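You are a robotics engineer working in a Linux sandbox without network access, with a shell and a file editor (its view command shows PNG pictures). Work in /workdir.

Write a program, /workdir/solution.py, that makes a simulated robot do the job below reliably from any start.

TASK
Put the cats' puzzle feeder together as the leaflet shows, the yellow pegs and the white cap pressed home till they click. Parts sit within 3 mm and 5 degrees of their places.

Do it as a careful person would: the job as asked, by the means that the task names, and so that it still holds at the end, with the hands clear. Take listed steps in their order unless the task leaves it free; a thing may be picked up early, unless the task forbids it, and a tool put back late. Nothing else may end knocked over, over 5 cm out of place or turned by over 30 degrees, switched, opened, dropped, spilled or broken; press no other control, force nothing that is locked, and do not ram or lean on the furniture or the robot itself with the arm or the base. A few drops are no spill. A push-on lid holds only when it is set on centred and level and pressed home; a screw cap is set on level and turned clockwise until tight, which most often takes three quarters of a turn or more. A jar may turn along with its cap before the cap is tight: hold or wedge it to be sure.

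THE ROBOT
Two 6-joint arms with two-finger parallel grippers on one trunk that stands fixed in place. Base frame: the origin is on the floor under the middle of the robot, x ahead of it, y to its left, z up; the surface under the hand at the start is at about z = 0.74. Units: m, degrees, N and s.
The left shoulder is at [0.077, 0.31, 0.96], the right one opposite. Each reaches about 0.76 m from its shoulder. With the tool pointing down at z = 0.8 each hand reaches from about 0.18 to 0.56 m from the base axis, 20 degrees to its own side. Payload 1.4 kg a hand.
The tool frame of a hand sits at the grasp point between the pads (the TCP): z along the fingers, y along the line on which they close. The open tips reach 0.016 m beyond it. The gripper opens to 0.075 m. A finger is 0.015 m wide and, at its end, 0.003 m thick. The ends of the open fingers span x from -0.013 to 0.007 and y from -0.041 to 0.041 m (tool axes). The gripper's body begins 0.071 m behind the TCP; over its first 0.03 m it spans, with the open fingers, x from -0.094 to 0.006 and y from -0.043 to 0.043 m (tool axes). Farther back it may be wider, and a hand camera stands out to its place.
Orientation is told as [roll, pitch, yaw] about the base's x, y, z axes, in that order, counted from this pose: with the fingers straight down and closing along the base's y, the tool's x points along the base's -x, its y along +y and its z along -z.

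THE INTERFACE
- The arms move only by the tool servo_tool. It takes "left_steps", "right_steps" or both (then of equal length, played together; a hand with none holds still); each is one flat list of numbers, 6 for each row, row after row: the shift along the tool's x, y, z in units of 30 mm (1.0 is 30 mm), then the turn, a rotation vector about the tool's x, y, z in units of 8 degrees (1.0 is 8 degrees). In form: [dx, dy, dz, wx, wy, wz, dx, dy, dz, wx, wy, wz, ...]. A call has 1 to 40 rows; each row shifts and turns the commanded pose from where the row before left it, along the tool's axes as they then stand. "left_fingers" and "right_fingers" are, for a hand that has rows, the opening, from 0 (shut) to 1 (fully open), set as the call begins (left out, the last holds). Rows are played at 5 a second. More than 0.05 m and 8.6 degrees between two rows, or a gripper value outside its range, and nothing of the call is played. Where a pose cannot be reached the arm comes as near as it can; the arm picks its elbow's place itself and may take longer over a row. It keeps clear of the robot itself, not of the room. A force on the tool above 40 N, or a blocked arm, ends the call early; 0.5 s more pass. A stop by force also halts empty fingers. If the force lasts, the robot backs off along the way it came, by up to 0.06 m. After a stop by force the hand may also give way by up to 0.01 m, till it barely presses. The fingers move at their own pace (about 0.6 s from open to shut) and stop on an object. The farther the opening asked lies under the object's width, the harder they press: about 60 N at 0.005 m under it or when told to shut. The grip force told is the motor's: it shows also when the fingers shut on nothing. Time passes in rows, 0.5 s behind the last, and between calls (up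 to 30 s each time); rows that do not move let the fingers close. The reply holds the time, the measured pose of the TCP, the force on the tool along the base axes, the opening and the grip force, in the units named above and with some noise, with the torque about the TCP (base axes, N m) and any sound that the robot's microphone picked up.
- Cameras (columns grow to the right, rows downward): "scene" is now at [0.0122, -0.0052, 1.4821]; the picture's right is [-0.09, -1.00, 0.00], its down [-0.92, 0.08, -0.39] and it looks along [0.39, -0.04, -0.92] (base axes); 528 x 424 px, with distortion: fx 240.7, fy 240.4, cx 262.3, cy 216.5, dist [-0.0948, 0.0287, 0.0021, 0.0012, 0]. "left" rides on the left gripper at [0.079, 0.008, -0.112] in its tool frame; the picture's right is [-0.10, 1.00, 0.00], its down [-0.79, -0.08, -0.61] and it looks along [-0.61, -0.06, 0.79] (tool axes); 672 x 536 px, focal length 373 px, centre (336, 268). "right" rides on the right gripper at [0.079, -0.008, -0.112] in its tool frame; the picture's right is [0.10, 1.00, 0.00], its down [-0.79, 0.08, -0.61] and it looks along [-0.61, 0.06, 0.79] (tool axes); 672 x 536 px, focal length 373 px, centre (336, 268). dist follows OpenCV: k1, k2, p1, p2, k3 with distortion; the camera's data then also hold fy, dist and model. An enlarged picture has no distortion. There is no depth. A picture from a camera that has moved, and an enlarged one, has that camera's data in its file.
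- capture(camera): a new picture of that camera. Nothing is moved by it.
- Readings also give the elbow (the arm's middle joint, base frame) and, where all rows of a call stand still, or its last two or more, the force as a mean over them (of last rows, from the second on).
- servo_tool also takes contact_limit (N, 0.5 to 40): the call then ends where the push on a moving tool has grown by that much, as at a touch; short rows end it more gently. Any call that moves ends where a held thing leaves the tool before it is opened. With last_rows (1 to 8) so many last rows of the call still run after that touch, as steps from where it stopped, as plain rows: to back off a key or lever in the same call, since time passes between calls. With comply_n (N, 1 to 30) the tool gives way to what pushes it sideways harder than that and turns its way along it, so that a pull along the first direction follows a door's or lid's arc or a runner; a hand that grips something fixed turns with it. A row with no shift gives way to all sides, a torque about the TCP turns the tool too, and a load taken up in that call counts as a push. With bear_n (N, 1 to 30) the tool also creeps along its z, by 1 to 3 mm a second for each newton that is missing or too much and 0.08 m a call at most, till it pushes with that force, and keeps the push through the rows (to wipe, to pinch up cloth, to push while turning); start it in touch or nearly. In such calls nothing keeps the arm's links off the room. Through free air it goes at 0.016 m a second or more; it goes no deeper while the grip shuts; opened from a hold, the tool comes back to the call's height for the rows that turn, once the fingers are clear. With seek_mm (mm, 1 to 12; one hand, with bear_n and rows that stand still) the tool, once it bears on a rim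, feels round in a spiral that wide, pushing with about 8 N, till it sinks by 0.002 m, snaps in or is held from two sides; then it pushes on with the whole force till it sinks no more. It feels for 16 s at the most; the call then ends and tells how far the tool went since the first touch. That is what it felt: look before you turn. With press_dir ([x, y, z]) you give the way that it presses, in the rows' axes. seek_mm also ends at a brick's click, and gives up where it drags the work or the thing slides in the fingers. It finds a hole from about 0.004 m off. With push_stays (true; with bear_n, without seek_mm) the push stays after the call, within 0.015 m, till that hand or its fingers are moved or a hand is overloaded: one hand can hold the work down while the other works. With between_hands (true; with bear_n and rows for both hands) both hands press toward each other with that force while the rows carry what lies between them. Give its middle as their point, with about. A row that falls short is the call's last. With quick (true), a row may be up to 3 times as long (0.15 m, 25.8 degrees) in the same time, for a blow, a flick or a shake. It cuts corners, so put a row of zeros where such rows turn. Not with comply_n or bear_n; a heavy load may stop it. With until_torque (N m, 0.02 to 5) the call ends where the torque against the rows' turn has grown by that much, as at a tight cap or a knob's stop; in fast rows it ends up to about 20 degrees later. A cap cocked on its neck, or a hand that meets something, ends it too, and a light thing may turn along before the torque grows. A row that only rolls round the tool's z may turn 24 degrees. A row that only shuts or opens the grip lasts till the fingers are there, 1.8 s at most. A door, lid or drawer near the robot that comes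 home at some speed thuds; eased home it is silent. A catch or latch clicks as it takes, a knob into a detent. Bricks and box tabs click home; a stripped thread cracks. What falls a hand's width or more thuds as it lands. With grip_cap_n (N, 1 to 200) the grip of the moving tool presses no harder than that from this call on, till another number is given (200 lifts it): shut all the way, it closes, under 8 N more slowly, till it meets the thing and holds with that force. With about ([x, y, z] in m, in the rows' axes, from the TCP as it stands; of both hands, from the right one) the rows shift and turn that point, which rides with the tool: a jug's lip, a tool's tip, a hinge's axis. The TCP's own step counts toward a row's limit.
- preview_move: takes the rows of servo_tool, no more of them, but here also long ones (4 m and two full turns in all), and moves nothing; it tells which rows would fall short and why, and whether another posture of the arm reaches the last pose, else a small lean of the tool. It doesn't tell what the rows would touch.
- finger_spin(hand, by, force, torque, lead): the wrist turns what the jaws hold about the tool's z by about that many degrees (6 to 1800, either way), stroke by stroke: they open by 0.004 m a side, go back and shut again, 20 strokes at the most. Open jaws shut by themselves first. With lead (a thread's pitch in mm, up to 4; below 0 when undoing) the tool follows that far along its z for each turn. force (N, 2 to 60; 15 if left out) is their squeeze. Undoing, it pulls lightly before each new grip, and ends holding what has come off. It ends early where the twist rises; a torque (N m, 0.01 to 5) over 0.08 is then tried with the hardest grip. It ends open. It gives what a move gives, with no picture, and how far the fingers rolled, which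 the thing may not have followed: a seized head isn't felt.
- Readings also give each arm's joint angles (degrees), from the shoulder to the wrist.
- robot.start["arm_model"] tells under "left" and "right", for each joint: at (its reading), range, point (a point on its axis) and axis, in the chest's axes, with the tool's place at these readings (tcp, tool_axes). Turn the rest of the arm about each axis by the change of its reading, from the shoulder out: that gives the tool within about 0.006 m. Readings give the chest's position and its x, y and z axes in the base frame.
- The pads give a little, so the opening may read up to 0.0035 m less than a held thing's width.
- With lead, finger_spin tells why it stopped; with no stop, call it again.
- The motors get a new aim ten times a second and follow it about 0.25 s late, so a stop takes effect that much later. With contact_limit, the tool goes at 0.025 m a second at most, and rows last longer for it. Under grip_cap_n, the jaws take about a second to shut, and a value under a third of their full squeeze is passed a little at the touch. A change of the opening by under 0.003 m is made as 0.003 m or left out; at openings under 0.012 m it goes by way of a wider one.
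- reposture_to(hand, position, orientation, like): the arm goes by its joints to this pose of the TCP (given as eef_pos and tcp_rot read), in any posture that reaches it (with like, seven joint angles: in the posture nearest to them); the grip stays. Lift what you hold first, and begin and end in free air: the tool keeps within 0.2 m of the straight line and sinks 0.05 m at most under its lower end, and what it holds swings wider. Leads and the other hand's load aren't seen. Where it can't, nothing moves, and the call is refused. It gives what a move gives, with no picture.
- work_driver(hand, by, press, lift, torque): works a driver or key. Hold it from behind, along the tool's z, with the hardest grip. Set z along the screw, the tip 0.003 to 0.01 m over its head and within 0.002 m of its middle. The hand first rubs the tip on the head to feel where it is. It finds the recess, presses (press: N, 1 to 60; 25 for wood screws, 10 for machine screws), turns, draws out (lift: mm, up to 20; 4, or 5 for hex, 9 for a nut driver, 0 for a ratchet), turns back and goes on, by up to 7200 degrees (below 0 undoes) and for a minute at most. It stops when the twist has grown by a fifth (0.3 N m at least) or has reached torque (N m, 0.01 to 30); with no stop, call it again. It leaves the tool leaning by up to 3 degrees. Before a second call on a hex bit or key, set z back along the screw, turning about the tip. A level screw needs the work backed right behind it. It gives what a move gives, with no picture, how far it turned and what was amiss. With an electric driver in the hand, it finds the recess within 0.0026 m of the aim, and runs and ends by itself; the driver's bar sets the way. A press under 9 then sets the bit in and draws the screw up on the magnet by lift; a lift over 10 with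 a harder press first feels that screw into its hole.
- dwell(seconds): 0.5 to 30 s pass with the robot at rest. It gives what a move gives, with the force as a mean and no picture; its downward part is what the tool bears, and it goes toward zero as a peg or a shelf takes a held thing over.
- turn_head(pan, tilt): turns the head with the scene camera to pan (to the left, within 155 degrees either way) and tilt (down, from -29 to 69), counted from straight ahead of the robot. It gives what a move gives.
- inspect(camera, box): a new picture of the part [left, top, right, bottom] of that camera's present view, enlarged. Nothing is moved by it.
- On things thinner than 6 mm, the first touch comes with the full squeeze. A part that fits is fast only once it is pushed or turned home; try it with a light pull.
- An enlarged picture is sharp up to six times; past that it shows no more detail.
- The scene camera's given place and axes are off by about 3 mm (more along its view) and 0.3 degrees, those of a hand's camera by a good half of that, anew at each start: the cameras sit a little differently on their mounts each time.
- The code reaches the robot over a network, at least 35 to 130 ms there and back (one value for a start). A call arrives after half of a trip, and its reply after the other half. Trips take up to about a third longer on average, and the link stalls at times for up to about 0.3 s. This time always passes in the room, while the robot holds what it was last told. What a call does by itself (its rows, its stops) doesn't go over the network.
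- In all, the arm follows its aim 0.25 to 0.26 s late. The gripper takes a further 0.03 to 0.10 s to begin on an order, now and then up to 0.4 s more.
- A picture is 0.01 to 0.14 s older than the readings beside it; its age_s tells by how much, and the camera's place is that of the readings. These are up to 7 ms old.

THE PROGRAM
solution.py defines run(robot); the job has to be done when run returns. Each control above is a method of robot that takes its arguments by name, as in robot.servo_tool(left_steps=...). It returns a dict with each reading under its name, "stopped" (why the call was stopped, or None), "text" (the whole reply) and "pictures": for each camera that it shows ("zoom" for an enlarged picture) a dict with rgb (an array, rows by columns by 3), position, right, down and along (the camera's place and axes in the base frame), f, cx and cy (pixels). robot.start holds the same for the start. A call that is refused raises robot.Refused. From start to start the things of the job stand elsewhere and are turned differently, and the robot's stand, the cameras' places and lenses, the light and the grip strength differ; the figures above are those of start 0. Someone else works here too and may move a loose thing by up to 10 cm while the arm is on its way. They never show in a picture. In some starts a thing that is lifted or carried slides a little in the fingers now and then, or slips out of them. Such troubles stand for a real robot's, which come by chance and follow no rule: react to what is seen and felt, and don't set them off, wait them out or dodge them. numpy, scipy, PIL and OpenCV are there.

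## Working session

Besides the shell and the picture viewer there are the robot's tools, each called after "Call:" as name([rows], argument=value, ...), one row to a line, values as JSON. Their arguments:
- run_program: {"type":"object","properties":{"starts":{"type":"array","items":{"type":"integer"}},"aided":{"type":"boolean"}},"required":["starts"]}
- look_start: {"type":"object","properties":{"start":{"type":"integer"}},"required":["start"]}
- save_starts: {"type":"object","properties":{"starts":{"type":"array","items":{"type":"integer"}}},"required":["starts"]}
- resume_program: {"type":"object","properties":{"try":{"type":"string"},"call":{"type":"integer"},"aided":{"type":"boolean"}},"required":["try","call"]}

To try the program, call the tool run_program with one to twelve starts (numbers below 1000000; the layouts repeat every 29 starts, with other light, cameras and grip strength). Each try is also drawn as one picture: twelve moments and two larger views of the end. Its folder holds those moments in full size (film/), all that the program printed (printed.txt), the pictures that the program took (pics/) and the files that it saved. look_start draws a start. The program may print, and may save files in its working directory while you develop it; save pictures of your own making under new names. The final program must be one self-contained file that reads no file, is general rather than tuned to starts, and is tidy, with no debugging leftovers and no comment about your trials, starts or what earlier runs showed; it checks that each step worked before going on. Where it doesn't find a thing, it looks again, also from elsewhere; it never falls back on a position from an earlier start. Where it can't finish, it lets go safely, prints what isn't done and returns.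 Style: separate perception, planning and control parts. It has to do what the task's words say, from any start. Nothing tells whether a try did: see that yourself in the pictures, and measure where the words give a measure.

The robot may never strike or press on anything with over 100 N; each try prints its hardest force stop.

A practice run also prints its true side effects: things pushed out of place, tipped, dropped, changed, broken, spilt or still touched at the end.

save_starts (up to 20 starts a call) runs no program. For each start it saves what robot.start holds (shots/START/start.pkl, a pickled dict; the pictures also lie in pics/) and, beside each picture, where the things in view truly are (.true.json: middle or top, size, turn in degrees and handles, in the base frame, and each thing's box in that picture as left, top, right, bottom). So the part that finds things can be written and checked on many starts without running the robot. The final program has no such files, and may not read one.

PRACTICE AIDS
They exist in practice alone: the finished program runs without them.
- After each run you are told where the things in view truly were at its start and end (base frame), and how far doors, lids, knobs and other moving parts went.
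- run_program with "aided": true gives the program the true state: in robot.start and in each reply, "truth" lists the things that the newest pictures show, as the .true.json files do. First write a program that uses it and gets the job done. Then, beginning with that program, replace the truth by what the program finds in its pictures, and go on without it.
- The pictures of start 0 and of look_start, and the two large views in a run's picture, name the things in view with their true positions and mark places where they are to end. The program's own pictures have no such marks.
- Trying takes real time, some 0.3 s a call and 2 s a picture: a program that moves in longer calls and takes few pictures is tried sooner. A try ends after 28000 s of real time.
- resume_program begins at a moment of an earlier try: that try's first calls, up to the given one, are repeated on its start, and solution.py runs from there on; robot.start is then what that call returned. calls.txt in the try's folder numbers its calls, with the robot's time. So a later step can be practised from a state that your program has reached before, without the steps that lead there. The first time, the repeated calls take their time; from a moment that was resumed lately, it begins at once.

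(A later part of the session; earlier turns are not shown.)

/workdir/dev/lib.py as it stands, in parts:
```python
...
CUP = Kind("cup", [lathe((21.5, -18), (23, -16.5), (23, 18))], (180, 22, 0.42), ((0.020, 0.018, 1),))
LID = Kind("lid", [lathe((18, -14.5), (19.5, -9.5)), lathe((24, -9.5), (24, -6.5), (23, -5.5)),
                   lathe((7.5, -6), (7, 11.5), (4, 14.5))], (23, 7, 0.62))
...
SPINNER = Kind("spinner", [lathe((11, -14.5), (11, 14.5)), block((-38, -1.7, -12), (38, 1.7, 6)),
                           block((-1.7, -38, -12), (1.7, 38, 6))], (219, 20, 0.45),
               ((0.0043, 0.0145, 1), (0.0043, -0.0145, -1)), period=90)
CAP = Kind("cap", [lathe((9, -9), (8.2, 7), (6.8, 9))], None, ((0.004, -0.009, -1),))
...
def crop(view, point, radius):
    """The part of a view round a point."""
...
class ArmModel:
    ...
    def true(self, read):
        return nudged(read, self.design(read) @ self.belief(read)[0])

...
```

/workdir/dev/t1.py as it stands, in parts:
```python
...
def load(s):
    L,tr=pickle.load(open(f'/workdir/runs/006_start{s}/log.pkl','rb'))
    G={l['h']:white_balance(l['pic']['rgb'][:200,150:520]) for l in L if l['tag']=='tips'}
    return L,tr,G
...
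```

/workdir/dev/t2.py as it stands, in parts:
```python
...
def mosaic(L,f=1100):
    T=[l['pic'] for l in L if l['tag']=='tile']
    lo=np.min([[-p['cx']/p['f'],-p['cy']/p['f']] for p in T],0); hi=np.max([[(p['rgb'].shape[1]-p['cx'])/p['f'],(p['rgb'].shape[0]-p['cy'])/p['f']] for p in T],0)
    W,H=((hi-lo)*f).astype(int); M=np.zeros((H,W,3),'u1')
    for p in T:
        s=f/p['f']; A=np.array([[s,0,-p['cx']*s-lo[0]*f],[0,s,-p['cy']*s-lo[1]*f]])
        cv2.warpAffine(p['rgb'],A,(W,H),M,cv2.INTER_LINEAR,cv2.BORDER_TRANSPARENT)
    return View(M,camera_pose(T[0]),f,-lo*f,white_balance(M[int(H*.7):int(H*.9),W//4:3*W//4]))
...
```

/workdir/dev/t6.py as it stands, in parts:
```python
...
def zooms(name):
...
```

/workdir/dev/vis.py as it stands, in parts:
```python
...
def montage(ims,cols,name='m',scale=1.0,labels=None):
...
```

```bash
cd /workdir/dev; cat t1.py t2.py t6.py shapefit.py vis.py e3.py build.py s1.py; cat x4.py x5.py x6.py; ls ../runs; cat ../shots/0/pics/*scene*.true.json | head -c 1500
```

```text
from lib import *; from vis import *
NAMES={'treat cup':CUP,'cup lid':LID,'paw tunnel':TUNNEL,'puzzle peg':PEG,'paddle spinner':SPINNER,'axle cap':CAP}
def read_pose(r,h):
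    a=r[h+'_tcp_rot']; return pose(rot(Z,a[2])@rot(Y,a[1])@rot(X,a[0])@DOWN,r[h+'_eef_pos'])
def load(s):
    L,tr=pickle.load(open(f'/workdir/runs/006_start{s}/log.pkl','rb'))
    G={l['h']:white_balance(l['pic']['rgb'][:200,150:520]) for l in L if l['tag']=='tips'}
    return L,tr,G
def draw(view,edges,c,w,sc=2):
    u=view.project(c); o=u-w
    im=cv2.resize(cv2.getRectSubPix(np.uint8(np.clip(view.rgb*255,0,255)),(2*w+1,2*w+1),(float(u[0]),float(u[1]))),None,fx=sc,fy=sc,interpolation=cv2.INTER_CUBIC)
    for e in edges:
        for p,n,d,wt in zip(view.project(e.points),e.normals,e.offsets,e.weights):
            q=((p-o+.5)*sc-.5); cv2.circle(im,(int(round(q[0])),int(round(q[1]))),1,(255,255,255) if wt>.5 and abs(d)<1 else (255,0,0),-1)
    return im
def starts(kind):
    if kind is PEG: return [np.eye(3)]+[rot(Z,a)@rot(Y,90) for a in range(0,360,20)]
    if kind is SPINNER: return [rot(Z,a) for a in range(0,90,15)]
    if kind is TUNNEL: return [rot(Z,a)@rot(X,t) for a in range(0,360,20) for t in (15,90)]
    return [np.eye(3)]
if __name__=='__main__':
  out=[]; ims=[]
  for s in (1,2,3,4,7,10,13):
    L,tr,G=load(s)
    for l in L:
        if l['tag'] not in NAMES: continue
        kind=NAMES[l['tag']]; v=View.of(l['pic'],camera_pose(l['pic']),G[l['h']]); c=np.array(l['t']['centre'])
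        hid=v.cover([apply(read_pose(l['r'],l['h']),p) for p in hand_pieces(OPEN)],8)
        best=None
        for R in starts(kind):
            P,cov,E=refine(pose(R,c),lambda P,r:part_edges(v,Part(kind,P),r,hid),spread_of(.008,12),(.012,.012,.008,.005,.003,.002,.001))
            a,n=agreement(E)
            if best is None or a/(n+20)>best[0]: best=(a/(n+20),P,E,a/max(n,1))
        out.append((s,l['h'],kind.name,l['pic'],G[l['h']],best[1],hid,best[3]))
        if s in(4,10): ims.append(cv2.resize(draw(v,best[2],best[1][:3,3],int(kind.radius*v.scale(c)*1.15)),(260,260),interpolation=cv2.INTER_AREA))
  for k in KINDS: print(k.name,np.round([o[-1] for o in out if o[2]==k.name],2))
  pickle.dump(out,open('fits.pkl','wb')); montage(ims[:24],6)
from t1 import *
def mosaic(L,f=1100):
    T=[l['pic'] for l in L if l['tag']=='tile']
    lo=np.min([[-p['cx']/p['f'],-p['cy']/p['f']] for p in T],0); hi=np.max([[(p['rgb'].shape[1]-p['cx'])/p['f'],(p['rgb'].shape[0]-p['cy'])/p['f']] for p in T],0)
    W,H=((hi-lo)*f).astype(int); M=np.zeros((H,W,3),'u1')
    for p in T:
        s=f/p['f']; A=np.array([[s,0,-p['cx']*s-lo[0]*f],[0,s,-p['cy']*s-lo[1]*f]])
        cv2.warpAffine(p['rgb'],A,(W,H),M,cv2.INTER_LINEAR,cv2.BORDER_TRANSPARENT)
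    return View(M,camera_pose(T[0]),f,-lo*f,white_balance(M[int(H*.7):int(H*.9),W//4:3*W//4]))
def overlay(v,groups):
    im=np.uint8(np.clip(v.rgb*255,0,255))
    for pcs in groups:
        for p in v.project(silhouette(v,pcs,3)[0]): cv2.circle(im,tuple(int(round(x)) for x in p),1,(255,0,0),-1)
    return im
if __name__=='__main__':
  ims=[]
  for s in (1,2,3,4,7,10,13):
    L,tr,G=load(s); v=mosaic(L); t=time.time()
    B=find_board(v,[]); Bf,sh=fit_board(v,B,[],0.004,False)
    T=[t for t in tr if t['name']=='puzzle board'][0]
    v.camera=pose(turn_onto(Bf[:3,2],Z),np.r_[Bf[:2,3],TABLE])@pose(position=-Bf[:3,3])@v.camera
    B=find_board(v,[]); off=B[:2,3]-T['centre'][:2]
    print(s,'board',np.round(off*1000,1),round(wrap(heading(B[:3,0])-T['yaw']),1),round(sh,2),'dz',round((Bf[2,3]-TABLE)*1000,1),np.round(np.degrees(Bf[:2,2]),2))
    trays=find_trays(v); sup=[p for t in trays for p in t]+[apply(B,BOARD_PIECE)]
    yy,xx=np.mgrid[:v.size[1],:v.size[0]]; W=v.on_level(np.stack([xx,yy],-1),TABLE)
    ign=(W[...,0]>.78)|((W[...,0]>.74)&(abs(W[...,1])<.3))|(abs(W[...,1])>.66)
    groups=[[p] for p in sup]
    for k in KINDS[:5]:
        for p in find_parts(v,k,ign,sup):
            t0=min([t for t in tr if NAMES.get(t['name']) is k],key=lambda t:np.linalg.norm(p.position-t['centre']))
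            e=(p.position-t0['centre']-np.r_[off,0])*1000
            if np.abs(e).max()>3 or abs(p.tilt-t0['tilt'])>5 or p.score<.8: print('   ',k.name,np.round(e,1),round(p.tilt),t0['tilt'],round(p.score,2))
            groups.append(p.pieces())
    print('   n',len(groups)-len(sup),'t',round(time.time()-t,1))
    ims.append(overlay(v,groups)[60:620,350:1750])
  montage([ims[0],ims[4],ims[5]],1)
from shapefit import *
import glob
def zooms(name):
    D=[]
    for f in sorted(glob.glob('/workdir/runs/0[01]*/log.pkl')):
        if int(f.split('/')[3][:3]) not in (7,8,10): continue
        for l in pickle.load(open(f,'rb')):
            if l['tag']=='partz' and l['fit'][0]==name:
                v=View.of(l['pic'],l['true']@inverse(read_pose(l['r'],l['h']))@camera_pose(l['pic']),l['gains'])
                D.append(dict(v=v,hid=v.cover([apply(l['true'],p) for p in hand_pieces(OPEN)],30),P=l['fit'][1]))
    return D
if __name__=='__main__':
    ims=[]
    for k in KINDS:
        for d in zooms(k.name)[:2]:
            v=d['v']; E=part_edges(v,Part(k,d['P']),.001,d['hid']); w=int(k.radius*v.scale(d['P'][:3,3])*1.0)
            ims.append(cv2.resize(draw(v,E,d['P'][:3,3],w,1),(390,390),interpolation=cv2.INTER_AREA))
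    montage(ims,4)
from t1 import *
from scipy.optimize import least_squares
from scipy.sparse import lil_matrix
def tun(p):
    R,zc,t,zb,fi,fh,fc,pr,ptip,pch=p
    arc=np.radians(np.linspace(0,180,13)); top=29-zc
    wall=[[((R-d)*np.cos(a),zc+(top-d)*np.sin(a)) for d in (t,0)] for a in arc]
    P=[prism(a+b,28) for a,b in zip(wall[:-1],wall[1:])]
    for s in (1,-1):
        P.append(prism([(s*x,z) for x in (R-t,R) for z in (zb,zc)],28))
        P.append(prism([(s*x,z) for x,z in ((fi,zb),(R,zb),(fi,zb+fh),(R-t,zb+fc))],28))
    return P+[lathe((ptip,-29),(pr,-29+pch),(pr,zb),middle=(s*.0215,0),count=16) for s in (1,-1)]
M={'cup':([21.5,1.5,23,20],lambda p:([lathe((p[0],-18),(p[2],-18+p[1]),(23,18))],((p[3]/1e3,.018,1),))),
 'lid':([-9.5,-6.5,23,-5.5,7.5,7.5,12,5],lambda p:([lathe((18,-14.5),(19.5,p[0])),lathe((24,p[0]),(24,p[1]),(p[2],p[3])),lathe((p[4],-6),(p[5],p[6]),(p[7],14.5))],())),
 'tunnel':([26.5,2.5,3,-17,16.5,5,11,3.8,2.4,2],lambda p:(tun(p),())),
 'peg':([3.2,-26,5,-17,7,26,5,8],lambda p:([lathe((p[0],-29),(p[2],p[1]),(p[2],p[3])),lathe((p[7],p[3]),(p[4],p[5]),(p[6],29))],())),
 'spinner':([9.5,1.8,-11,7.5,4,10],lambda p:([lathe((p[5],-14.5),(p[0],14.5)),block((-38,-p[1],p[2]),(38,p[1],p[3])),block((-p[1],-38,p[2]),(p[1],38,p[3]))],((p[4]/1e3,.0145,1),))),
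 'cap':([8.2,7,6.8],lambda p:([lathe((9,-9),(p[0],p[1]),(p[2],9))],((.004,-.009,-1),)))}
def sdist(view,pieces,px):
    out=np.full(len(px),1e9)
    for piece in pieces:
        u=view.project(piece); o=cv2.convexHull(np.float32(u),returnPoints=False)[:,0]
        c=u[o]; s=u[np.roll(o,-1)]-c; n=unit(np.c_[s[:,1],-s[:,0]])
        out=np.minimum(out,(px@n.T-(n*c).sum(1)).max(1))
    return out
def calibrate(name,data,rounds=3,p0=None):
    K0=[k for k in KINDS if k.name==name][0]; p=np.array(p0 or M[name][0],float); pinit=p.copy(); n=len(p)
    for rd in range(rounds):
        pc,b=M[name][1](p); K=Kind(name,pc,K0.colour,b,K0.period); obs=[]
        for d in data:
            v,hid=d['v'],d['hid']
            d['P'],_,_=refine(d['P'],lambda P,r:part_edges(v,Part(K,P),r,hid),spread_of(.006,8),(.003,.002,.0015))
            E=part_edges(v,Part(K,d['P']),.0018 if rd<2 else .001,hid); a,m=agreement(E); d['s']=a/max(m,1)
            obs.append([(v.project(e.points)+e.normals*e.offsets[:,None])[e.weights>.7] for e in E])
        def res(x):
            pc,b=M[name][1](x[:n]); r=[(x[:n]-pinit)*0.3]
            for i,(d,o) in enumerate(zip(data,obs)):
                P=nudged(d['P'],x[n+6*i:n+6*i+6]*1e-3); sc=1000/d['v'].scale(P[:3,3])*2.5
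                r.append(sdist(d['v'],[apply(P,q) for q in pc],o[0])*sc)
                if len(o)>1: r.append(sdist(d['v'],[apply(P,ring(b[0][0],b[0][1]))],o[1])*sc)
                r.append(x[n+6*i:n+6*i+6]*[.05,.05,.05,.005,.005,.005])
            return np.concatenate(r)
        cnt=[sum(len(e) for e in o[:2])+6 for o in obs]; S=lil_matrix((n+sum(cnt),n+6*len(data)),dtype=int); S[:,:n]=1; k=n
        for i,c in enumerate(cnt): S[k:k+c,n+6*i:n+6*i+6]=1; k+=c
        sol=least_squares(res,np.r_[p,np.zeros(6*len(data))],jac_sparsity=S,loss='cauchy',f_scale=.5,max_nfev=15,x_scale='jac',diff_step=None)
        p=sol.x[:n]
        for i,d in enumerate(data): d['P']=nudged(d['P'],sol.x[n+6*i:n+6*i+6]*1e-3)
    print(name,len(data),np.round(p,2).tolist(),'score',np.round(np.median([d['s'] for d in data]),2),'rms',np.round(np.median(abs(sol.fun)),2))
if __name__=='__main__':
    F=pickle.load(open('fits.pkl','rb'))
    for name,th in (('cup',.8),('lid',.8),('tunnel',.7),('peg',.85),('spinner',.3)):
        calibrate(name,[dict(v=View.of(f[3],camera_pose(f[3]),f[4]),hid=f[6],P=f[5]) for f in F if f[2]==name and f[7]>th],4)
import numpy as np,cv2
def montage(ims,cols,name='m',scale=1.0,labels=None):
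    ims=[cv2.resize(i,None,fx=scale,fy=scale,interpolation=cv2.INTER_AREA if scale<1 else cv2.INTER_CUBIC) for i in ims]
    H=max(i.shape[0] for i in ims); W=max(i.shape[1] for i in ims)
    rows=(len(ims)+cols-1)//cols
    M=np.zeros((rows*H,cols*W,3),np.uint8)
    for k,i in enumerate(ims):
        if i.ndim==2: i=np.dstack([i]*3)
        y,x=(k//cols)*H,(k%cols)*W
        M[y:y+i.shape[0],x:x+i.shape[1]]=i
        cv2.putText(M,str(labels[k] if labels else k),(x+3,y+16),0,0.5,(255,0,0),2)
    cv2.imwrite(f'/workdir/v/{name}.png',M[...,::-1])
LOG=[]
def read_pose(r,h):
    a=r[h+'_tcp_rot']; return pose(rot(Z,a[2])@rot(Y,a[1])@rot(X,a[0])@DOWN,r[h+'_eef_pos'])
class A0:
    def __init__(s,robot,h): s.robot=robot; s.h=h; s.r=robot.start
    @property
    def T(s): return read_pose(s.r,s.h)
    def play(s,P,fingers=None):
        rows=[]
        for a,b in zip(P[:-1],P[1:]):
            D=inverse(a)@b; rows+=[float(v) for v in np.r_[D[:3,3]/.03,np.degrees(rotvec_of(D[:3,:3]))/8]]
        for i in range(0,len(rows),240):
            k={s.h+'_steps':rows[i:i+240]}
            if fingers is not None: k[s.h+'_fingers']=fingers
            s.r=s.robot.servo_tool(**k)
    def swing(s,q1):
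        q0=solve_arm(s.T,s.h)[0]; n=1
        while True:
            P=[forward(q0+(q1-q0)*k/n,s.h) for k in range(n+1)]
            g=np.array([gap(a,b) for a,b in zip(P[:-1],P[1:])]).max(0)
            if g[0]<.04 and g[1]<8: break
            n+=1
        s.play(P)
def snap(robot,a,tag,cam=None,box=None):
    cam=cam or a.h
    r=robot.inspect(camera=cam,box=box) if box else robot.capture(camera=cam)
    p=r['pictures']['zoom' if box else cam]
    LOG.append(dict(tag=tag,h=a.h,r={k:v for k,v in a.r.items() if k not in('pictures','truth')},pic=p)); return p
def run(robot):
    A={h:A0(robot,h) for h in SIDE}
    park={h:np.array([70*SIDE[h],0,95,75,0,0.]) for h in SIDE}
    for h in SIDE: A[h].swing(park[h])
    robot.turn_head(pan=0,tilt=57)
    r=robot.capture(camera='scene'); sc=r['pictures']['scene']; tr=r['truth']
    LOG.append(dict(tag='wide',pic=sc))
    C=pose(np.stack([sc['right'],sc['down'],sc['along']],1),sc['position'])
    Q=apply(inverse(C),box_corners((.22,-.62,.74),(.78,.62,.80))); 
    u=cv2.projectPoints(Q,np.zeros(3),np.zeros(3),np.array([[sc['f'],0,sc['cx']],[0,sc['fy'],sc['cy']],[0,0,1]]),np.array(sc['dist']))[0][:,0]
    lo=np.maximum(u.min(0),0); hi=np.minimum(u.max(0),[528,424])
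    xs=np.linspace(lo[0],hi[0],5); ys=np.linspace(lo[1],hi[1],3)
    for i in range(4):
        for j in range(2):
            snap(robot,A['left'],'tile','scene',[int(max(xs[i]-2,0)),int(max(ys[j]-2,0)),int(min(xs[i+1]+2,528)),int(min(ys[j+1]+2,424))])
    B=[t for t in tr if t['name']=='puzzle board'][0]
    for h in SIDE:
        a=A[h]
        todo=[(B,0),(B,70),(B,-70)]+[(t,0) for t in tr if 'board' not in t['name'] and (t['centre'][1]>0)==(h=='left')]+[(t,s) for t in tr if t['name']=='paw tunnel' and h=='right' for s in (80,-80)]
        a.swing(solve_arm(pose(rot(Z,20*SIDE[h])@rot(Y,-5)@DOWN,[.22,.27*SIDE[h],.93]),h)[0]); snap(robot,a,'tips')
        for t,spin in todo:
            c=np.array(t['centre']); head=heading(c-shoulder(h))
            for tilt in range(0,55,5):
                R=rot(Z,head)@rot(Y,-tilt)@rot(Z,spin)@DOWN
                T=pose(R,c-R@[.02,0,.09 if t is B else .055]+[0,0,.025])
                q,m=solve_arm([T,shifted(T,[0,0,.04])],h)
                if m.min()>2: break
            else: continue
            a.swing(q[1]); a.swing(q[0]); snap(robot,a,t['name']); LOG[-1]['t']=t; a.swing(q[1])
        a.swing(park[h])
    pickle.dump((LOG,tr),open('log.pkl','wb'))
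import sys,glob
final='--final' in sys.argv
extra=[a for a in sys.argv[1:] if not a.startswith('--')]
files=sorted(glob.glob('/workdir/src/*.py'))
txt=''.join(open(f).read() for f in files)
if final: txt=''.join(l for l in txt.splitlines(True) if not l.rstrip().endswith('#dbg')).rstrip()+'\n'
open('/workdir/dev/lib.py','w').write(txt)
if '--lib' not in sys.argv:
    open('/workdir/solution.py','w').write(txt+''.join('\n'+open(f).read() for f in extra))
from t1 import *
import glob
def show(run,tags,cols=4,sc=.55,n=None):
    L=pickle.load(open(glob.glob(f'/workdir/runs/{run}*')[0]+'/log.pkl','rb')); ims=[];lab=[]
    for i,l in enumerate(L):
        if l['tag'] not in tags: continue
        v=View.of(l['pic'],l['true']@inverse(read_pose(l['r'],l['h']))@camera_pose(l['pic']),l['gains']); im=l['pic']['rgb'].copy()
        if 'fit' in l:
            k=[k for k in KINDS if k.name==l['fit'][0]][0]
            for p in v.project(silhouette(v,Part(k,l['fit'][1]).pieces(),8)[0]): cv2.circle(im,tuple(int(round(x)) for x in p),2,(255,0,0),-1)
        m=v.cover([apply(l['true'],p) for p in hand_pieces(l['r'][l['h']+'_grip_width'])])
        cv2.drawContours(im,cv2.findContours(np.uint8(m),cv2.RETR_LIST,cv2.CHAIN_APPROX_NONE)[0],-1,(0,255,255),1)
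        ims.append(cv2.resize(im,None,fx=672/im.shape[1],fy=672/im.shape[1])); lab.append(f"{i} {l['tag']} {l['h']}")
    montage(ims[:n],cols,scale=sc,labels=lab)
if __name__=='__main__': show(sys.argv[1],sys.argv[2].split(','))
def insert(a,kind,held,B,target,entry,off,force,seated=()):
    if kind.period: c=[target@pose(rot(Z,y)) for y in range(0,360,kind.period)]
    else: c=[pose(rot(Z,y),target[:3,3]) for y in range(0,360,10)]
    q,m=solve_arm([up(t@inverse(held),entry+.04) for t in c],a.h); tgt=c[int(np.argmax(np.minimum(m,8)-.02*abs(q[:,5])))]
    a.swing(up(tgt@inverse(held),entry+.07)); a.go(up(tgt@inverse(held),entry+.02))
    for i in range(2):
        v=a.see_board(B,list(seated)+Part(kind,a.T@held).pieces(),slide=i==0)
        if kind is not CAP: held=inverse(a.T)@a.see_part(Part(kind,a.T@held),.002,3,v,'held').pose
        else: a.zoom(v,(a.T@held)[:3,3],.03,'heldz')
        if not kind.period: P=a.T@held; tgt=pose(turn_onto(P[:3,2],Z)@P[:3,:3],tgt[:3,3])
        a.go(up(shifted(tgt@inverse(held),off),entry+(.012 if i==0 else .006)))
    def state(tag): a.say(tag+' '+str(R1(((a.T@held)[:3,3]-tgt[:3,3])*1000)))
    state('above '+kind.name); t0=a.r['time']
    a.still(10,bear_n=force,seek_mm=5,press_dir=R1(-a.T[2,:3],4)); state('seek %.1fs'%(a.r['time']-t0))
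    v=a.view('in'); a.zoom(v,tgt[:3,3],.04,'inz')
    a.still(4,min(a.width+.012,OPEN)); a.go(up(a.T,.07)); v=a.view('out'); a.zoom(v,tgt[:3,3],.04,'outz')
def drag(A,B,robot):
    for it in range(2):
        d=np.array([.37,0,TABLE])-B[:3,3]; print('board',R1(B[:3,3]*1000),round(heading(B[:3,0])))
        if np.linalg.norm(d)<.03: break
        c=B[:3,3]+unit(d)*.015+[0,0,.022+.016]; h='left' if c[1]>0 else 'right'; a=A[h]
        T,_=reach(h,c); a.swing(up(T,.08),fingers=.01); a.see_board(B); a.go(up(T,.008)); a.still(5,bear_n=18,press_dir=R1(-a.T[2,:3],4)); a.say('on')
        a.play(blend(a.read,shifted(a.read,d),.008),bear_n=18,press_dir=R1(-a.T[2,:3],4)); a.say('drag')
        a.go(up(a.T,.1)); a.swing_q(PARK[h]); B,tr=truth(robot)
    print('board',R1(B[:3,3]*1000),round(heading(B[:3,0])))
    return B,tr
def take(a,p,G,width):
    a.go(G@pose(position=[0,0,-.04]),fingers=width); a.settle(G@pose(position=[0,0,-.015]),.001,2); a.go(G,step=.005); a.settle(G,.001,3); a.still(6,0.); a.say('grip'); held=inverse(a.T)@p.pose; a.go(up(a.T,.08)); return held
def main(robot):
    A,B,tr=begin(robot); l,r=A['left'],A['right']
    B,tr=drag(A,B,robot); get=lambda n:[t for t in tr if t['name']==n][0]
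    seated=[]
    t=get('paddle spinner'); p=find_by_hand(r,SPINNER,t['centre']); G,_=reach('right',p.position+[0,0,.018],yaw=heading(p.pose[:3,0])+45)
    held=take(r,p,G,.04); insert(r,SPINNER,held,B,pose(B[:3,:3],apply(B,(*AXLE,.037))),.044,[.0025,0,0],8); r.swing_q(PARK['right']); B,tr=truth(robot,['paddle spinner'])
    t=get('axle cap'); c=np.array(t['centre']); G,_=reach('right',c+[0,0,.010]); r.swing(up(G,.09),fingers=OPEN); r.go(G@pose(position=[0,0,-.045])); v=r.view('cap'); z=r.zoom(v,c,.025,'capz')
    ranked=match(z,CAP,[pose(position=c)],2*likeness(CAP,z.rgb)-1,.01); p=r.see_part(Part(CAP,ranked[0][1]),.002,2,v); G=shifted(G,p.position-c)
    held=take(r,p,G,.04); insert(r,CAP,held,B,pose(B[:3,:3],apply(B,(*AXLE,.064))),.011,[0,0,0],30,Part(SPINNER,pose(position=apply(B,(*AXLE,.037)))).pieces()); r.swing_q(PARK['right']); B,tr=truth(robot,['paddle spinner','axle cap'])
    t=get('paw tunnel'); p=find_by_hand(r,TUNNEL,t['centre']); print('tunnel tilt',p.tilt,t['tilt'])
    c=[p.pose@pose(rot(X,f)@rot(Z,s)@DOWN,[0,0,.004]) for f in range(-40,41,5) for s in (90,-90)]; m=solve_arm([up(g,.04) for g in c],'right')[1]
    G=c[int(np.argmax(np.minimum(m,5)+np.array([-g[2,2] for g in c])*3))]
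    r.swing(G@pose(position=[0,0,-.07])); p2=r.see_part(p,.003,3); G=p2.pose@inverse(p.pose)@G
    held=take(r,p2,G,OPEN); insert(r,TUNNEL,held,B,pose(B[:3,:3],apply(B,(-.1,-.048,.040))),.011,[0,.002,0],10); r.swing_q(PARK['right']); B,tr=truth(robot,['paw tunnel'])
def quiet(f,*a,**k):
    import io,contextlib
    with contextlib.redirect_stdout(io.StringIO()): return f(*a,**k)
def main(robot):
    A,B,tr=begin(robot,['left']); a=A['left']
    for m,spin in (((-.05,0),0),((.05,.01),60)):
        T,tilt=reach('left',apply(B,(*m,.022+.015)),spin); print('tilt',tilt)
        rad=rot(Z,heading(T[:3,3]-shoulder('left')))
        e=lambda:R1(twist_between(T,a.T)[:3]@rad*1000)
        def cam():
            import copy; keep=copy.deepcopy(a.model); quiet(a.see_board,B,slide=False); o=e(); a.model=keep; return o
        dn=lambda:R1(-a.T[2,:3],4)
        a.swing(up(T,.06),fingers=.004); a.see_board(B); a.go(up(T,.01)); a.see_board(B)
        for k in range(5):
            a.go(up(T,.02)); o=e(); a.go(up(T,.008)); o1=e(); t0=a.r['time']; a.still(6,bear_n=2,press_dir=dn()); print(' hop',o,o1,'->',e(),cam(),R1(a.force),round(a.r['time']-t0,1))
        for d in ((2,0),(-2,0),(-2,0),(2,0),(0,2),(0,-2),(0,-2),(0,2)):
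            P=blend(a.read,shifted(a.read,rad@np.r_[d,0]/1000),.001); a.play(P+[P[-1]],bear_n=2,press_dir=dn()); print(' slide',d,e(),cam(),R1(a.force))
        for f in (5,10,20): a.still(6,bear_n=f,press_dir=dn()); print(' bear',f,e(),cam(),R1(a.force))
        a.go(up(T,.03))
        for amp in (.004,.008):
          o=[]
          for k in range(5):
            G=a.model.read(up(T,.03)); P=[a.read]+[shifted(G,amp*(1-j/8)*(-1)**j*rad@[.5,.5,1]) for j in range(9)]; a.play(P); o.append(R1(np.array(e())-[0,0,30]))
          print(' dither',amp,o)
        o=[]
        for k in range(6): a.go(up(T,.03)); o.append(R1(np.array(e())-[0,0,30]))
        print(' plain',o); o=[]
        for k in range(6):
            a.play([a.read,nudged(a.read,.5*twist_between(a.T,up(T,.033)))]); o.append(R1(np.array(e())-[0,0,33]))
        print(' half',o)
def quiet(f,*a,**k):
    import io,contextlib
    with contextlib.redirect_stdout(io.StringIO()): return f(*a,**k)
def main(robot):
    A,B,tr=begin(robot,['left']); a=A['left']
    for m,spin in (((-.05,0),0),((.05,.01),60)):
        T,tilt=reach('left',apply(B,(*m,.022+.015)),spin); print('tilt',tilt)
        rad=rot(Z,heading(T[:3,3]-shoulder('left')))
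        e=lambda:R1(twist_between(T,a.T)[:3]@rad*1000)
        a.swing(up(T,.06),fingers=.004); quiet(a.see_board,B); a.go(up(T,.02)); quiet(a.see_board,B); a.go(up(T,.05)); a.go(up(T,.05))
        G=a.model.read(T); cur=[up(G,.05)]
        def cmd(dz,step,off=(0,0)):
            N=shifted(G,rad@[off[0],off[1],dz]); a.play(blend(cur[0],N,step)); cur[0]=N
        for step in (.003,.007,.014):
            o=[];o2=[]
            for k in range(4): cmd(.05,.02); cmd(.014,step); o.append(e())
            for k in range(4): cmd(.035,.02); cmd(-.008,step); o2.append(e())
            print(' step',step,'air',o,'\n     touch',o2,R1(a.force))
        o=[]
        for off in ((.002,0),(-.002,0),(0,.002),(0,-.002),(0,0),(0,.001),(0,0)):
            cmd(.035,.02,off); cmd(-.008,.007,off); o.append(e())
        print(' off',o); o=[]
        for off in ((0,.002),(0,-.002),(0,0),(0,.001),(0,0)):
            cmd(.035,.02,(off[0],off[1]+.006)); cmd(-.008,.007,off); o.append(e())
        print(' slant',o); a.go(up(T,.08))
    w=min(WELLS,key=lambda w:np.linalg.norm(apply(B,(*w,0))-shoulder('left')))
    T,tilt=reach('left',apply(B,(w[0],.0885,.022+.015-.008)),yaw=heading(B[:3,0])); a.swing(up(T,.06),fingers=.04); a.see_board(B); a.go(up(T,.02)); a.go(up(T,-.003)); a.say('at'); a.still(6,0.); a.say('pinch')
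    T=a.T
    for k in range(1,5): a.go(shifted(T,[-.025*k,0,0]),step=.01); a.say('drag')
    a.still(3,.04); a.go(up(a.T,.1)); a.swing_q(PARK['left'])
002_start0
003_start0
004_start0
004_start7
005_start10
006_start1
006_start10
006_start13
006_start2
006_start3
006_start4
006_start7
007_start13
007_start4
008_start4
009_start4
010_start0
010_start1
011_start3
012_start3
{"time_s": 0.0, "things": [{"name": "puzzle board", "centre": [0.49, -0.049, 0.773], "size": [0.3, 0.2, 0.066], "yaw": -135.0, "tilt": 0, "foot_top_z": [0.74, 0.806], "box": [211, 135, 313, 219]}, {"name": "treat cup", "centre": [0.461, 0.209, 0.764], "size": [0.046, 0.046, 0.036], "yaw": -170.0, "tilt": 0, "foot_top_z": [0.746, 0.782], "box": [181, 177, 197, 194]}, {"name": "cup lid", "centre": [0.286, 0.275, 0.754], "size": [0.048, 0.048, 0.029], "yaw": -71.0, "tilt": 0, "foot_top_z": [0.74, 0.769], "box": [161, 229, 176, 243]}, {"name": "treat cup", "centre": [0.443, 0.411, 0.758], "size": [0.046, 0.046, 0.036], "yaw": 97.0, "tilt": 0, "foot_top_z": [0.74, 0.776], "box": [123, 187, 141, 204]}, {"name": "cup lid", "centre": [0.53, 0.317, 0.76], "size": [0.048, 0.048, 0.029], "yaw": -90.0, "tilt": 0, "foot_top_z": [0.746, 0.775], "box": [154, 167, 167, 179]}, {"name": "treat cup", "centre": [0.561, 0.416, 0.758], "size": [0.046, 0.046, 0.036], "yaw": 158.0, "tilt": 0, "foot_top_z": [0.74, 0.776], "box": [127, 160, 144, 175]}, {"name": "cup lid", "centre": [0.55, 0.248, 0.76], "size": [0.048, 0.048, 0.029], "yaw": -10.0, "tilt": 0, "foot_top_z": [0.746, 0.775], "box": [173, 161, 186, 172]}, {"name": "paw tunnel", "centre": [0.61, -0.42, 0.777], "size": [0.053, 0.056, 0.058], "yaw": -90.0, "tilt": 0, "foot_top_z": [0.748, 0.805], "box": [345, 127, 364, 147]}, {"name": "paddle spinner", "centre": [0.48,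 -0.457, 0.76], "size": [0.076, 0.076, 0.029], "yaw": -135.0, "tilt": 0, "fo
```

```bash
cd /workdir/dev; python3 build.py --lib; cat > t7.py <<'E'
from t2 import *
ims=[]
for s in (3,4,10):
    L,tr,G=load(s); v=mosaic(L); ims.append(np.uint8(np.clip(v.rgb*255,0,255))[0:640,200:1850])
montage(ims,1)
E
python3 t7.py; python3 - <<'E'
import json,glob
for s in range(15):
    T=json.load(open(glob.glob(f'/workdir/shots/{s}/pics/*scene*.true.json')[0]))['things']
    print(s,' '.join(f"{t['name'].split()[-1][:3]}({t['centre'][0]*100:.0f},{t['centre'][1]*100:.0f},{(t['centre'][2]-.74)*1000:.0f},t{t['tilt']})" for t in sorted(T,key=lambda t:t['name'])))
E
```

```text
0 cap(36,-43,9,t0) boa(53,28,3,t0) lid(29,28,14,t0) lid(53,32,20,t0) lid(55,25,20,t0) spi(48,-46,20,t0) tun(61,-42,37,t0) boa(49,-5,33,t0) peg(35,-35,7,t91) peg(66,-33,12,t100) peg(56,-39,14,t91) peg(66,-36,13,t102) boa(53,-38,10,t0) cup(46,21,24,t0) cup(44,41,18,t0) cup(56,42,18,t0)
1 cap(37,-31,9,t0) boa(53,38,3,t0) lid(40,38,19,t16) lid(49,51,14,t0) lid(59,51,14,t0) spi(52,-38,20,t0) tun(57,-20,30,t23) boa(45,4,33,t0) peg(37,-24,7,t91) peg(65,-28,13,t91) peg(52,-29,13,t91) peg(61,-28,13,t91) boa(54,-30,10,t0) cup(27,27,18,t0) cup(52,37,24,t0)
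2 cap(35,-33,9,t90) boa(53,38,3,t0) lid(43,38,20,t0) lid(59,40,20,t0) lid(63,52,14,t0) spi(51,-36,20,t0) tun(59,-28,37,t1) boa(55,4,33,t0) peg(37,-26,7,t91) peg(49,-26,13,t91) peg(51,-20,13,t91) peg(50,-30,13,t91) boa(53,-28,10,t0) cup(33,28,18,t0) cup(53,34,24,t0) cup(46,51,18,t0)
3 cap(28,-37,9,t0) boa(53,32,3,t0) lid(35,32,14,t0) lid(50,36,20,t0) lid(60,41,19,t18) spi(48,-40,20,t0) tun(61,-42,33,t11) boa(43,0,33,t0) peg(39,-25,7,t91) peg(50,-28,37,t0) peg(56,-39,13,t91) peg(58,-31,13,t91) boa(53,-34,10,t0) cup(46,27,24,t0) cup(53,28,24,t0) cup(61,28,24,t0)
4 cap(31,-32,9,t0) boa(53,38,3,t0) lid(40,38,20,t20) lid(53,46,18,t15) lid(63,44,20,t0) spi(52,-32,20,t0) tun(56,-15,28,t90) boa(51,8,33,t0) peg(35,-23,8,t91) peg(69,-31,7,t91) peg(42,-43,8,t91) peg(66,-26,12,t74) boa(53,-28,10,t0) cup(25,26,18,t0) cup(53,34,24,t0)
5 cap(29,-31,9,t0) boa(53,38,3,t0) lid(33,38,14,t0) lid(62,51,14,t0) spi(52,-32,20,t0) tun(65,-38,27,t23) boa(54,2,33,t0) peg(38,-21,9,t94) peg(58,-21,13,t91) peg(53,-16,8,t91) peg(39,-35,11,t78) boa(53,-28,10,t0) cup(32,30,18,t0) cup(52,52,18,t0) cup(61,34,24,t0)
6 cap(44,-32,15,t0) boa(47,39,3,t0) lid(33,48,14,t0) lid(48,45,20,t0) lid(56,46,20,t20) spi(53,-34,20,t0) tun(61,-32,37,t0) boa(52,11,33,t0) peg(42,-20,13,t102) peg(52,-21,13,t91) peg(53,-27,13,t91) peg(64,-40,7,t91) boa(53,-28,10,t0) cup(28,29,18,t0) cup(48,36,24,t0) cup(55,34,24,t0)
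7 cap(39,-41,9,t0) boa(53,28,3,t0) lid(31,38,14,t0) lid(58,40,14,t0) lid(51,42,14,t0) spi(53,-43,20,t0) tun(62,-42,37,t0) boa(44,-6,33,t0) peg(34,-38,7,t91) peg(50,-34,37,t0) peg(66,-49,7,t91) peg(64,-36,13,t91) boa(54,-40,10,t0) cup(46,19,23,t17) cup(47,30,24,t0) cup(62,25,24,t0)
8 cap(44,-37,15,t0) boa(53,32,3,t0) lid(33,36,14,t0) lid(54,34,20,t0) lid(63,42,18,t12) spi(52,-38,20,t0) tun(61,-37,37,t0) boa(45,-3,33,t0) peg(45,-33,13,t91) peg(62,-20,8,t91) peg(57,-31,13,t91) peg(58,-22,8,t91) boa(53,-34,10,t0) cup(46,32,24,t0) cup(47,47,18,t0) cup(62,33,24,t0)
9 cap(44,-42,15,t0) boa(51,27,3,t0) lid(44,39,14,t0) lid(51,25,20,t0) lid(59,32,20,t0) spi(52,-47,20,t0) tun(70,-39,28,t90) boa(44,-5,33,t0) peg(39,-33,7,t91) peg(68,-45,9,t94) peg(55,-39,13,t91) peg(66,-33,12,t99) boa(53,-38,10,t0) cup(43,23,24,t0) cup(53,41,18,t0) cup(60,23,24,t0)
10 cap(42,-48,9,t180) boa(58,22,3,t0) lid(35,22,14,t0) lid(54,36,14,t0) lid(57,26,20,t0) spi(56,-47,20,t0) tun(70,-56,28,t90) boa(48,-13,33,t0) peg(42,-39,7,t91) peg(69,-41,13,t91) peg(64,-41,25,t88) peg(72,-36,7,t91) boa(58,-44,10,t0) cup(47,16,24,t0) cup(58,18,24,t0) cup(66,18,24,t0)
11 cap(48,-47,15,t0) boa(58,22,3,t0) lid(47,26,20,t0) lid(58,27,20,t0) lid(68,32,18,t13) spi(56,-47,20,t0) tun(70,-53,27,t23) boa(60,-14,33,t0) peg(41,-39,7,t91) peg(47,-53,12,t100) peg(58,-36,13,t91) peg(53,-32,8,t91) boa(58,-44,10,t0) cup(47,13,22,t11) cup(58,18,24,t0) cup(66,18,24,t0)
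12 cap(34,-42,9,t0) boa(53,28,3,t0) lid(33,25,14,t0) lid(48,41,14,t0) lid(56,32,20,t0) spi(45,-47,20,t9) boa(44,-9,33,t0) peg(44,-37,13,t91) peg(56,-26,7,t91) peg(68,-33,7,t91) peg(54,-52,8,t91) boa(53,-38,10,t0) cup(46,26,24,t0) cup(58,23,24,t0) cup(60,42,18,t0)
13 cap(44,-32,15,t0) boa(53,38,3,t0) lid(27,35,14,t0) lid(54,45,20,t0) lid(61,42,20,t0) spi(52,-29,20,t0) tun(62,-40,27,t23) boa(43,7,33,t0) peg(44,-29,13,t91) peg(67,-26,7,t91) peg(59,-21,13,t91) peg(45,-36,13,t91) boa(53,-28,10,t0) cup(39,26,18,t0) cup(54,36,24,t0) cup(61,34,24,t0)
14 cap(37,-33,9,t0) boa(54,36,3,t0) lid(39,49,14,t0) lid(45,42,20,t0) lid(51,52,14,t0) spi(51,-37,20,t0) tun(61,-32,37,t0) boa(50,4,33,t0) peg(41,-25,13,t91) peg(52,-21,13,t91) peg(42,-34,13,t91) peg(61,-28,14,t91) boa(53,-29,10,t0) cup(27,26,18,t0) cup(60,42,24,t0)
```

View /workdir/v/m.png

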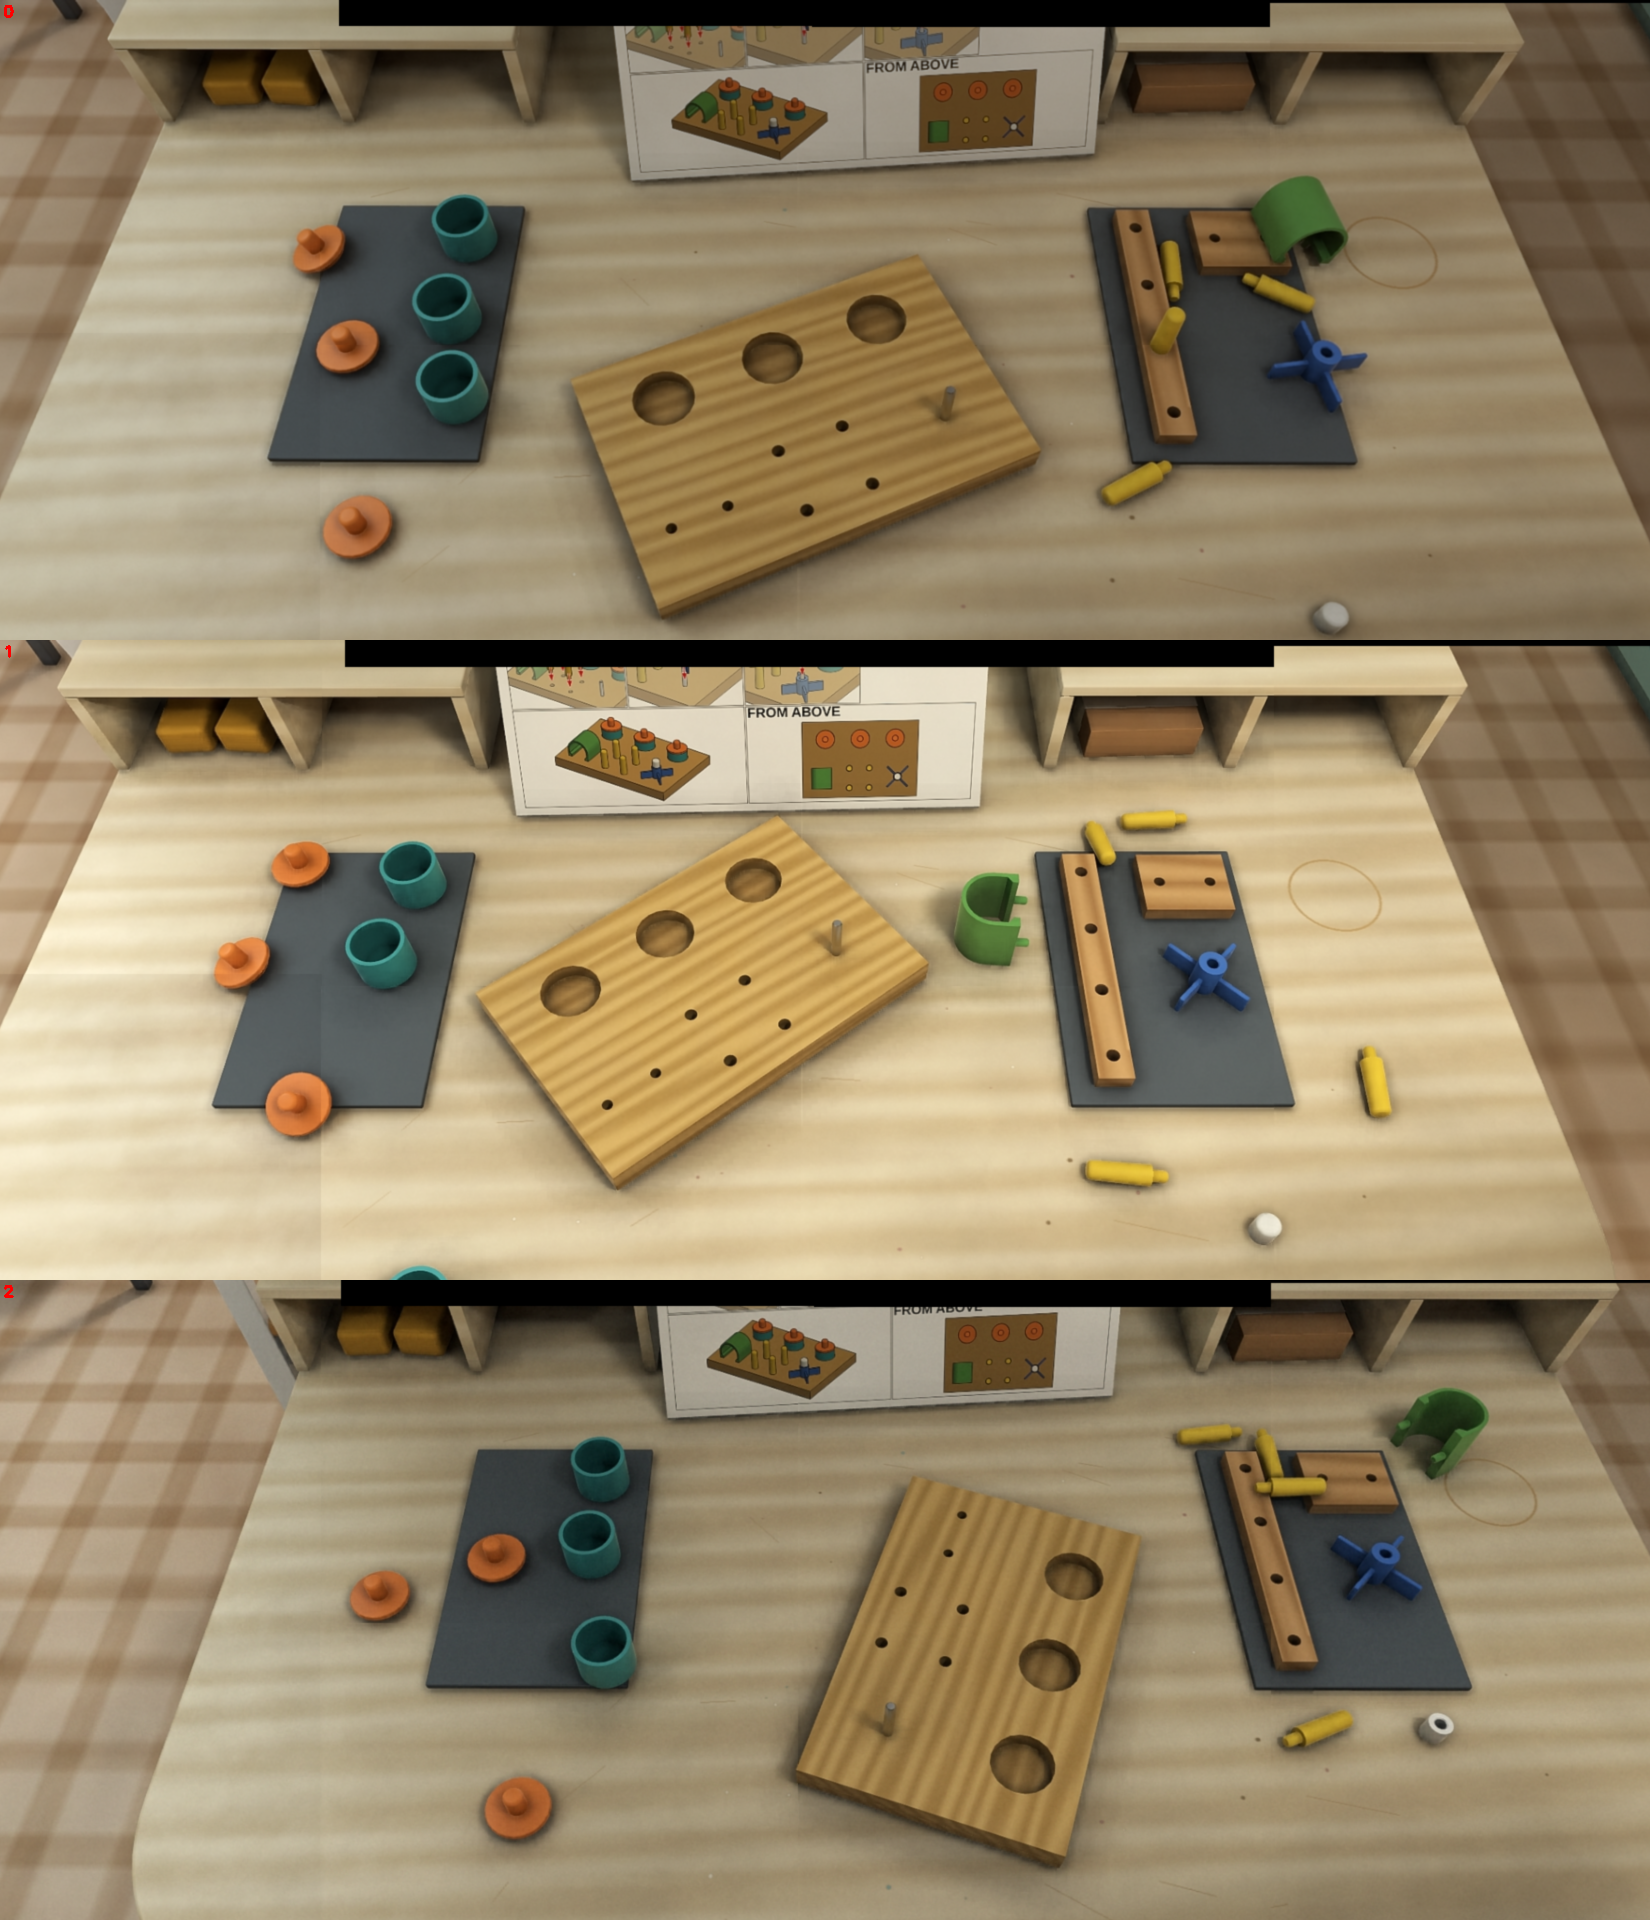

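```bash
cd /workdir/dev; cat > t8.py <<'E'
from t6 import *
ims=[]
for k in (SPINNER,CAP):
    D=zooms(k.name); print(k.name,len(D))
    for d in D[:2]:
        v=d['v']; c,_=crop(v,d['P'][:3,3],k.radius*1.1)
        ims.append(cv2.resize(np.uint8(np.clip(c.rgb**.8*255,0,255)),(600,600),interpolation=cv2.INTER_CUBIC))
for k in (LID,CUP):
    D=zooms(k.name); print(k.name,len(D))
    for d in D[:1]:
        v=d['v']; c,_=crop(v,d['P'][:3,3],k.radius*1.1)
        ims.append(cv2.resize(np.uint8(np.clip(c.rgb**.8*255,0,255)),(600,600),interpolation=cv2.INTER_CUBIC))
montage(ims,3)
E
python3 t8.py
```

```text
spinner 2
cap 2
lid 2
cup 2
```

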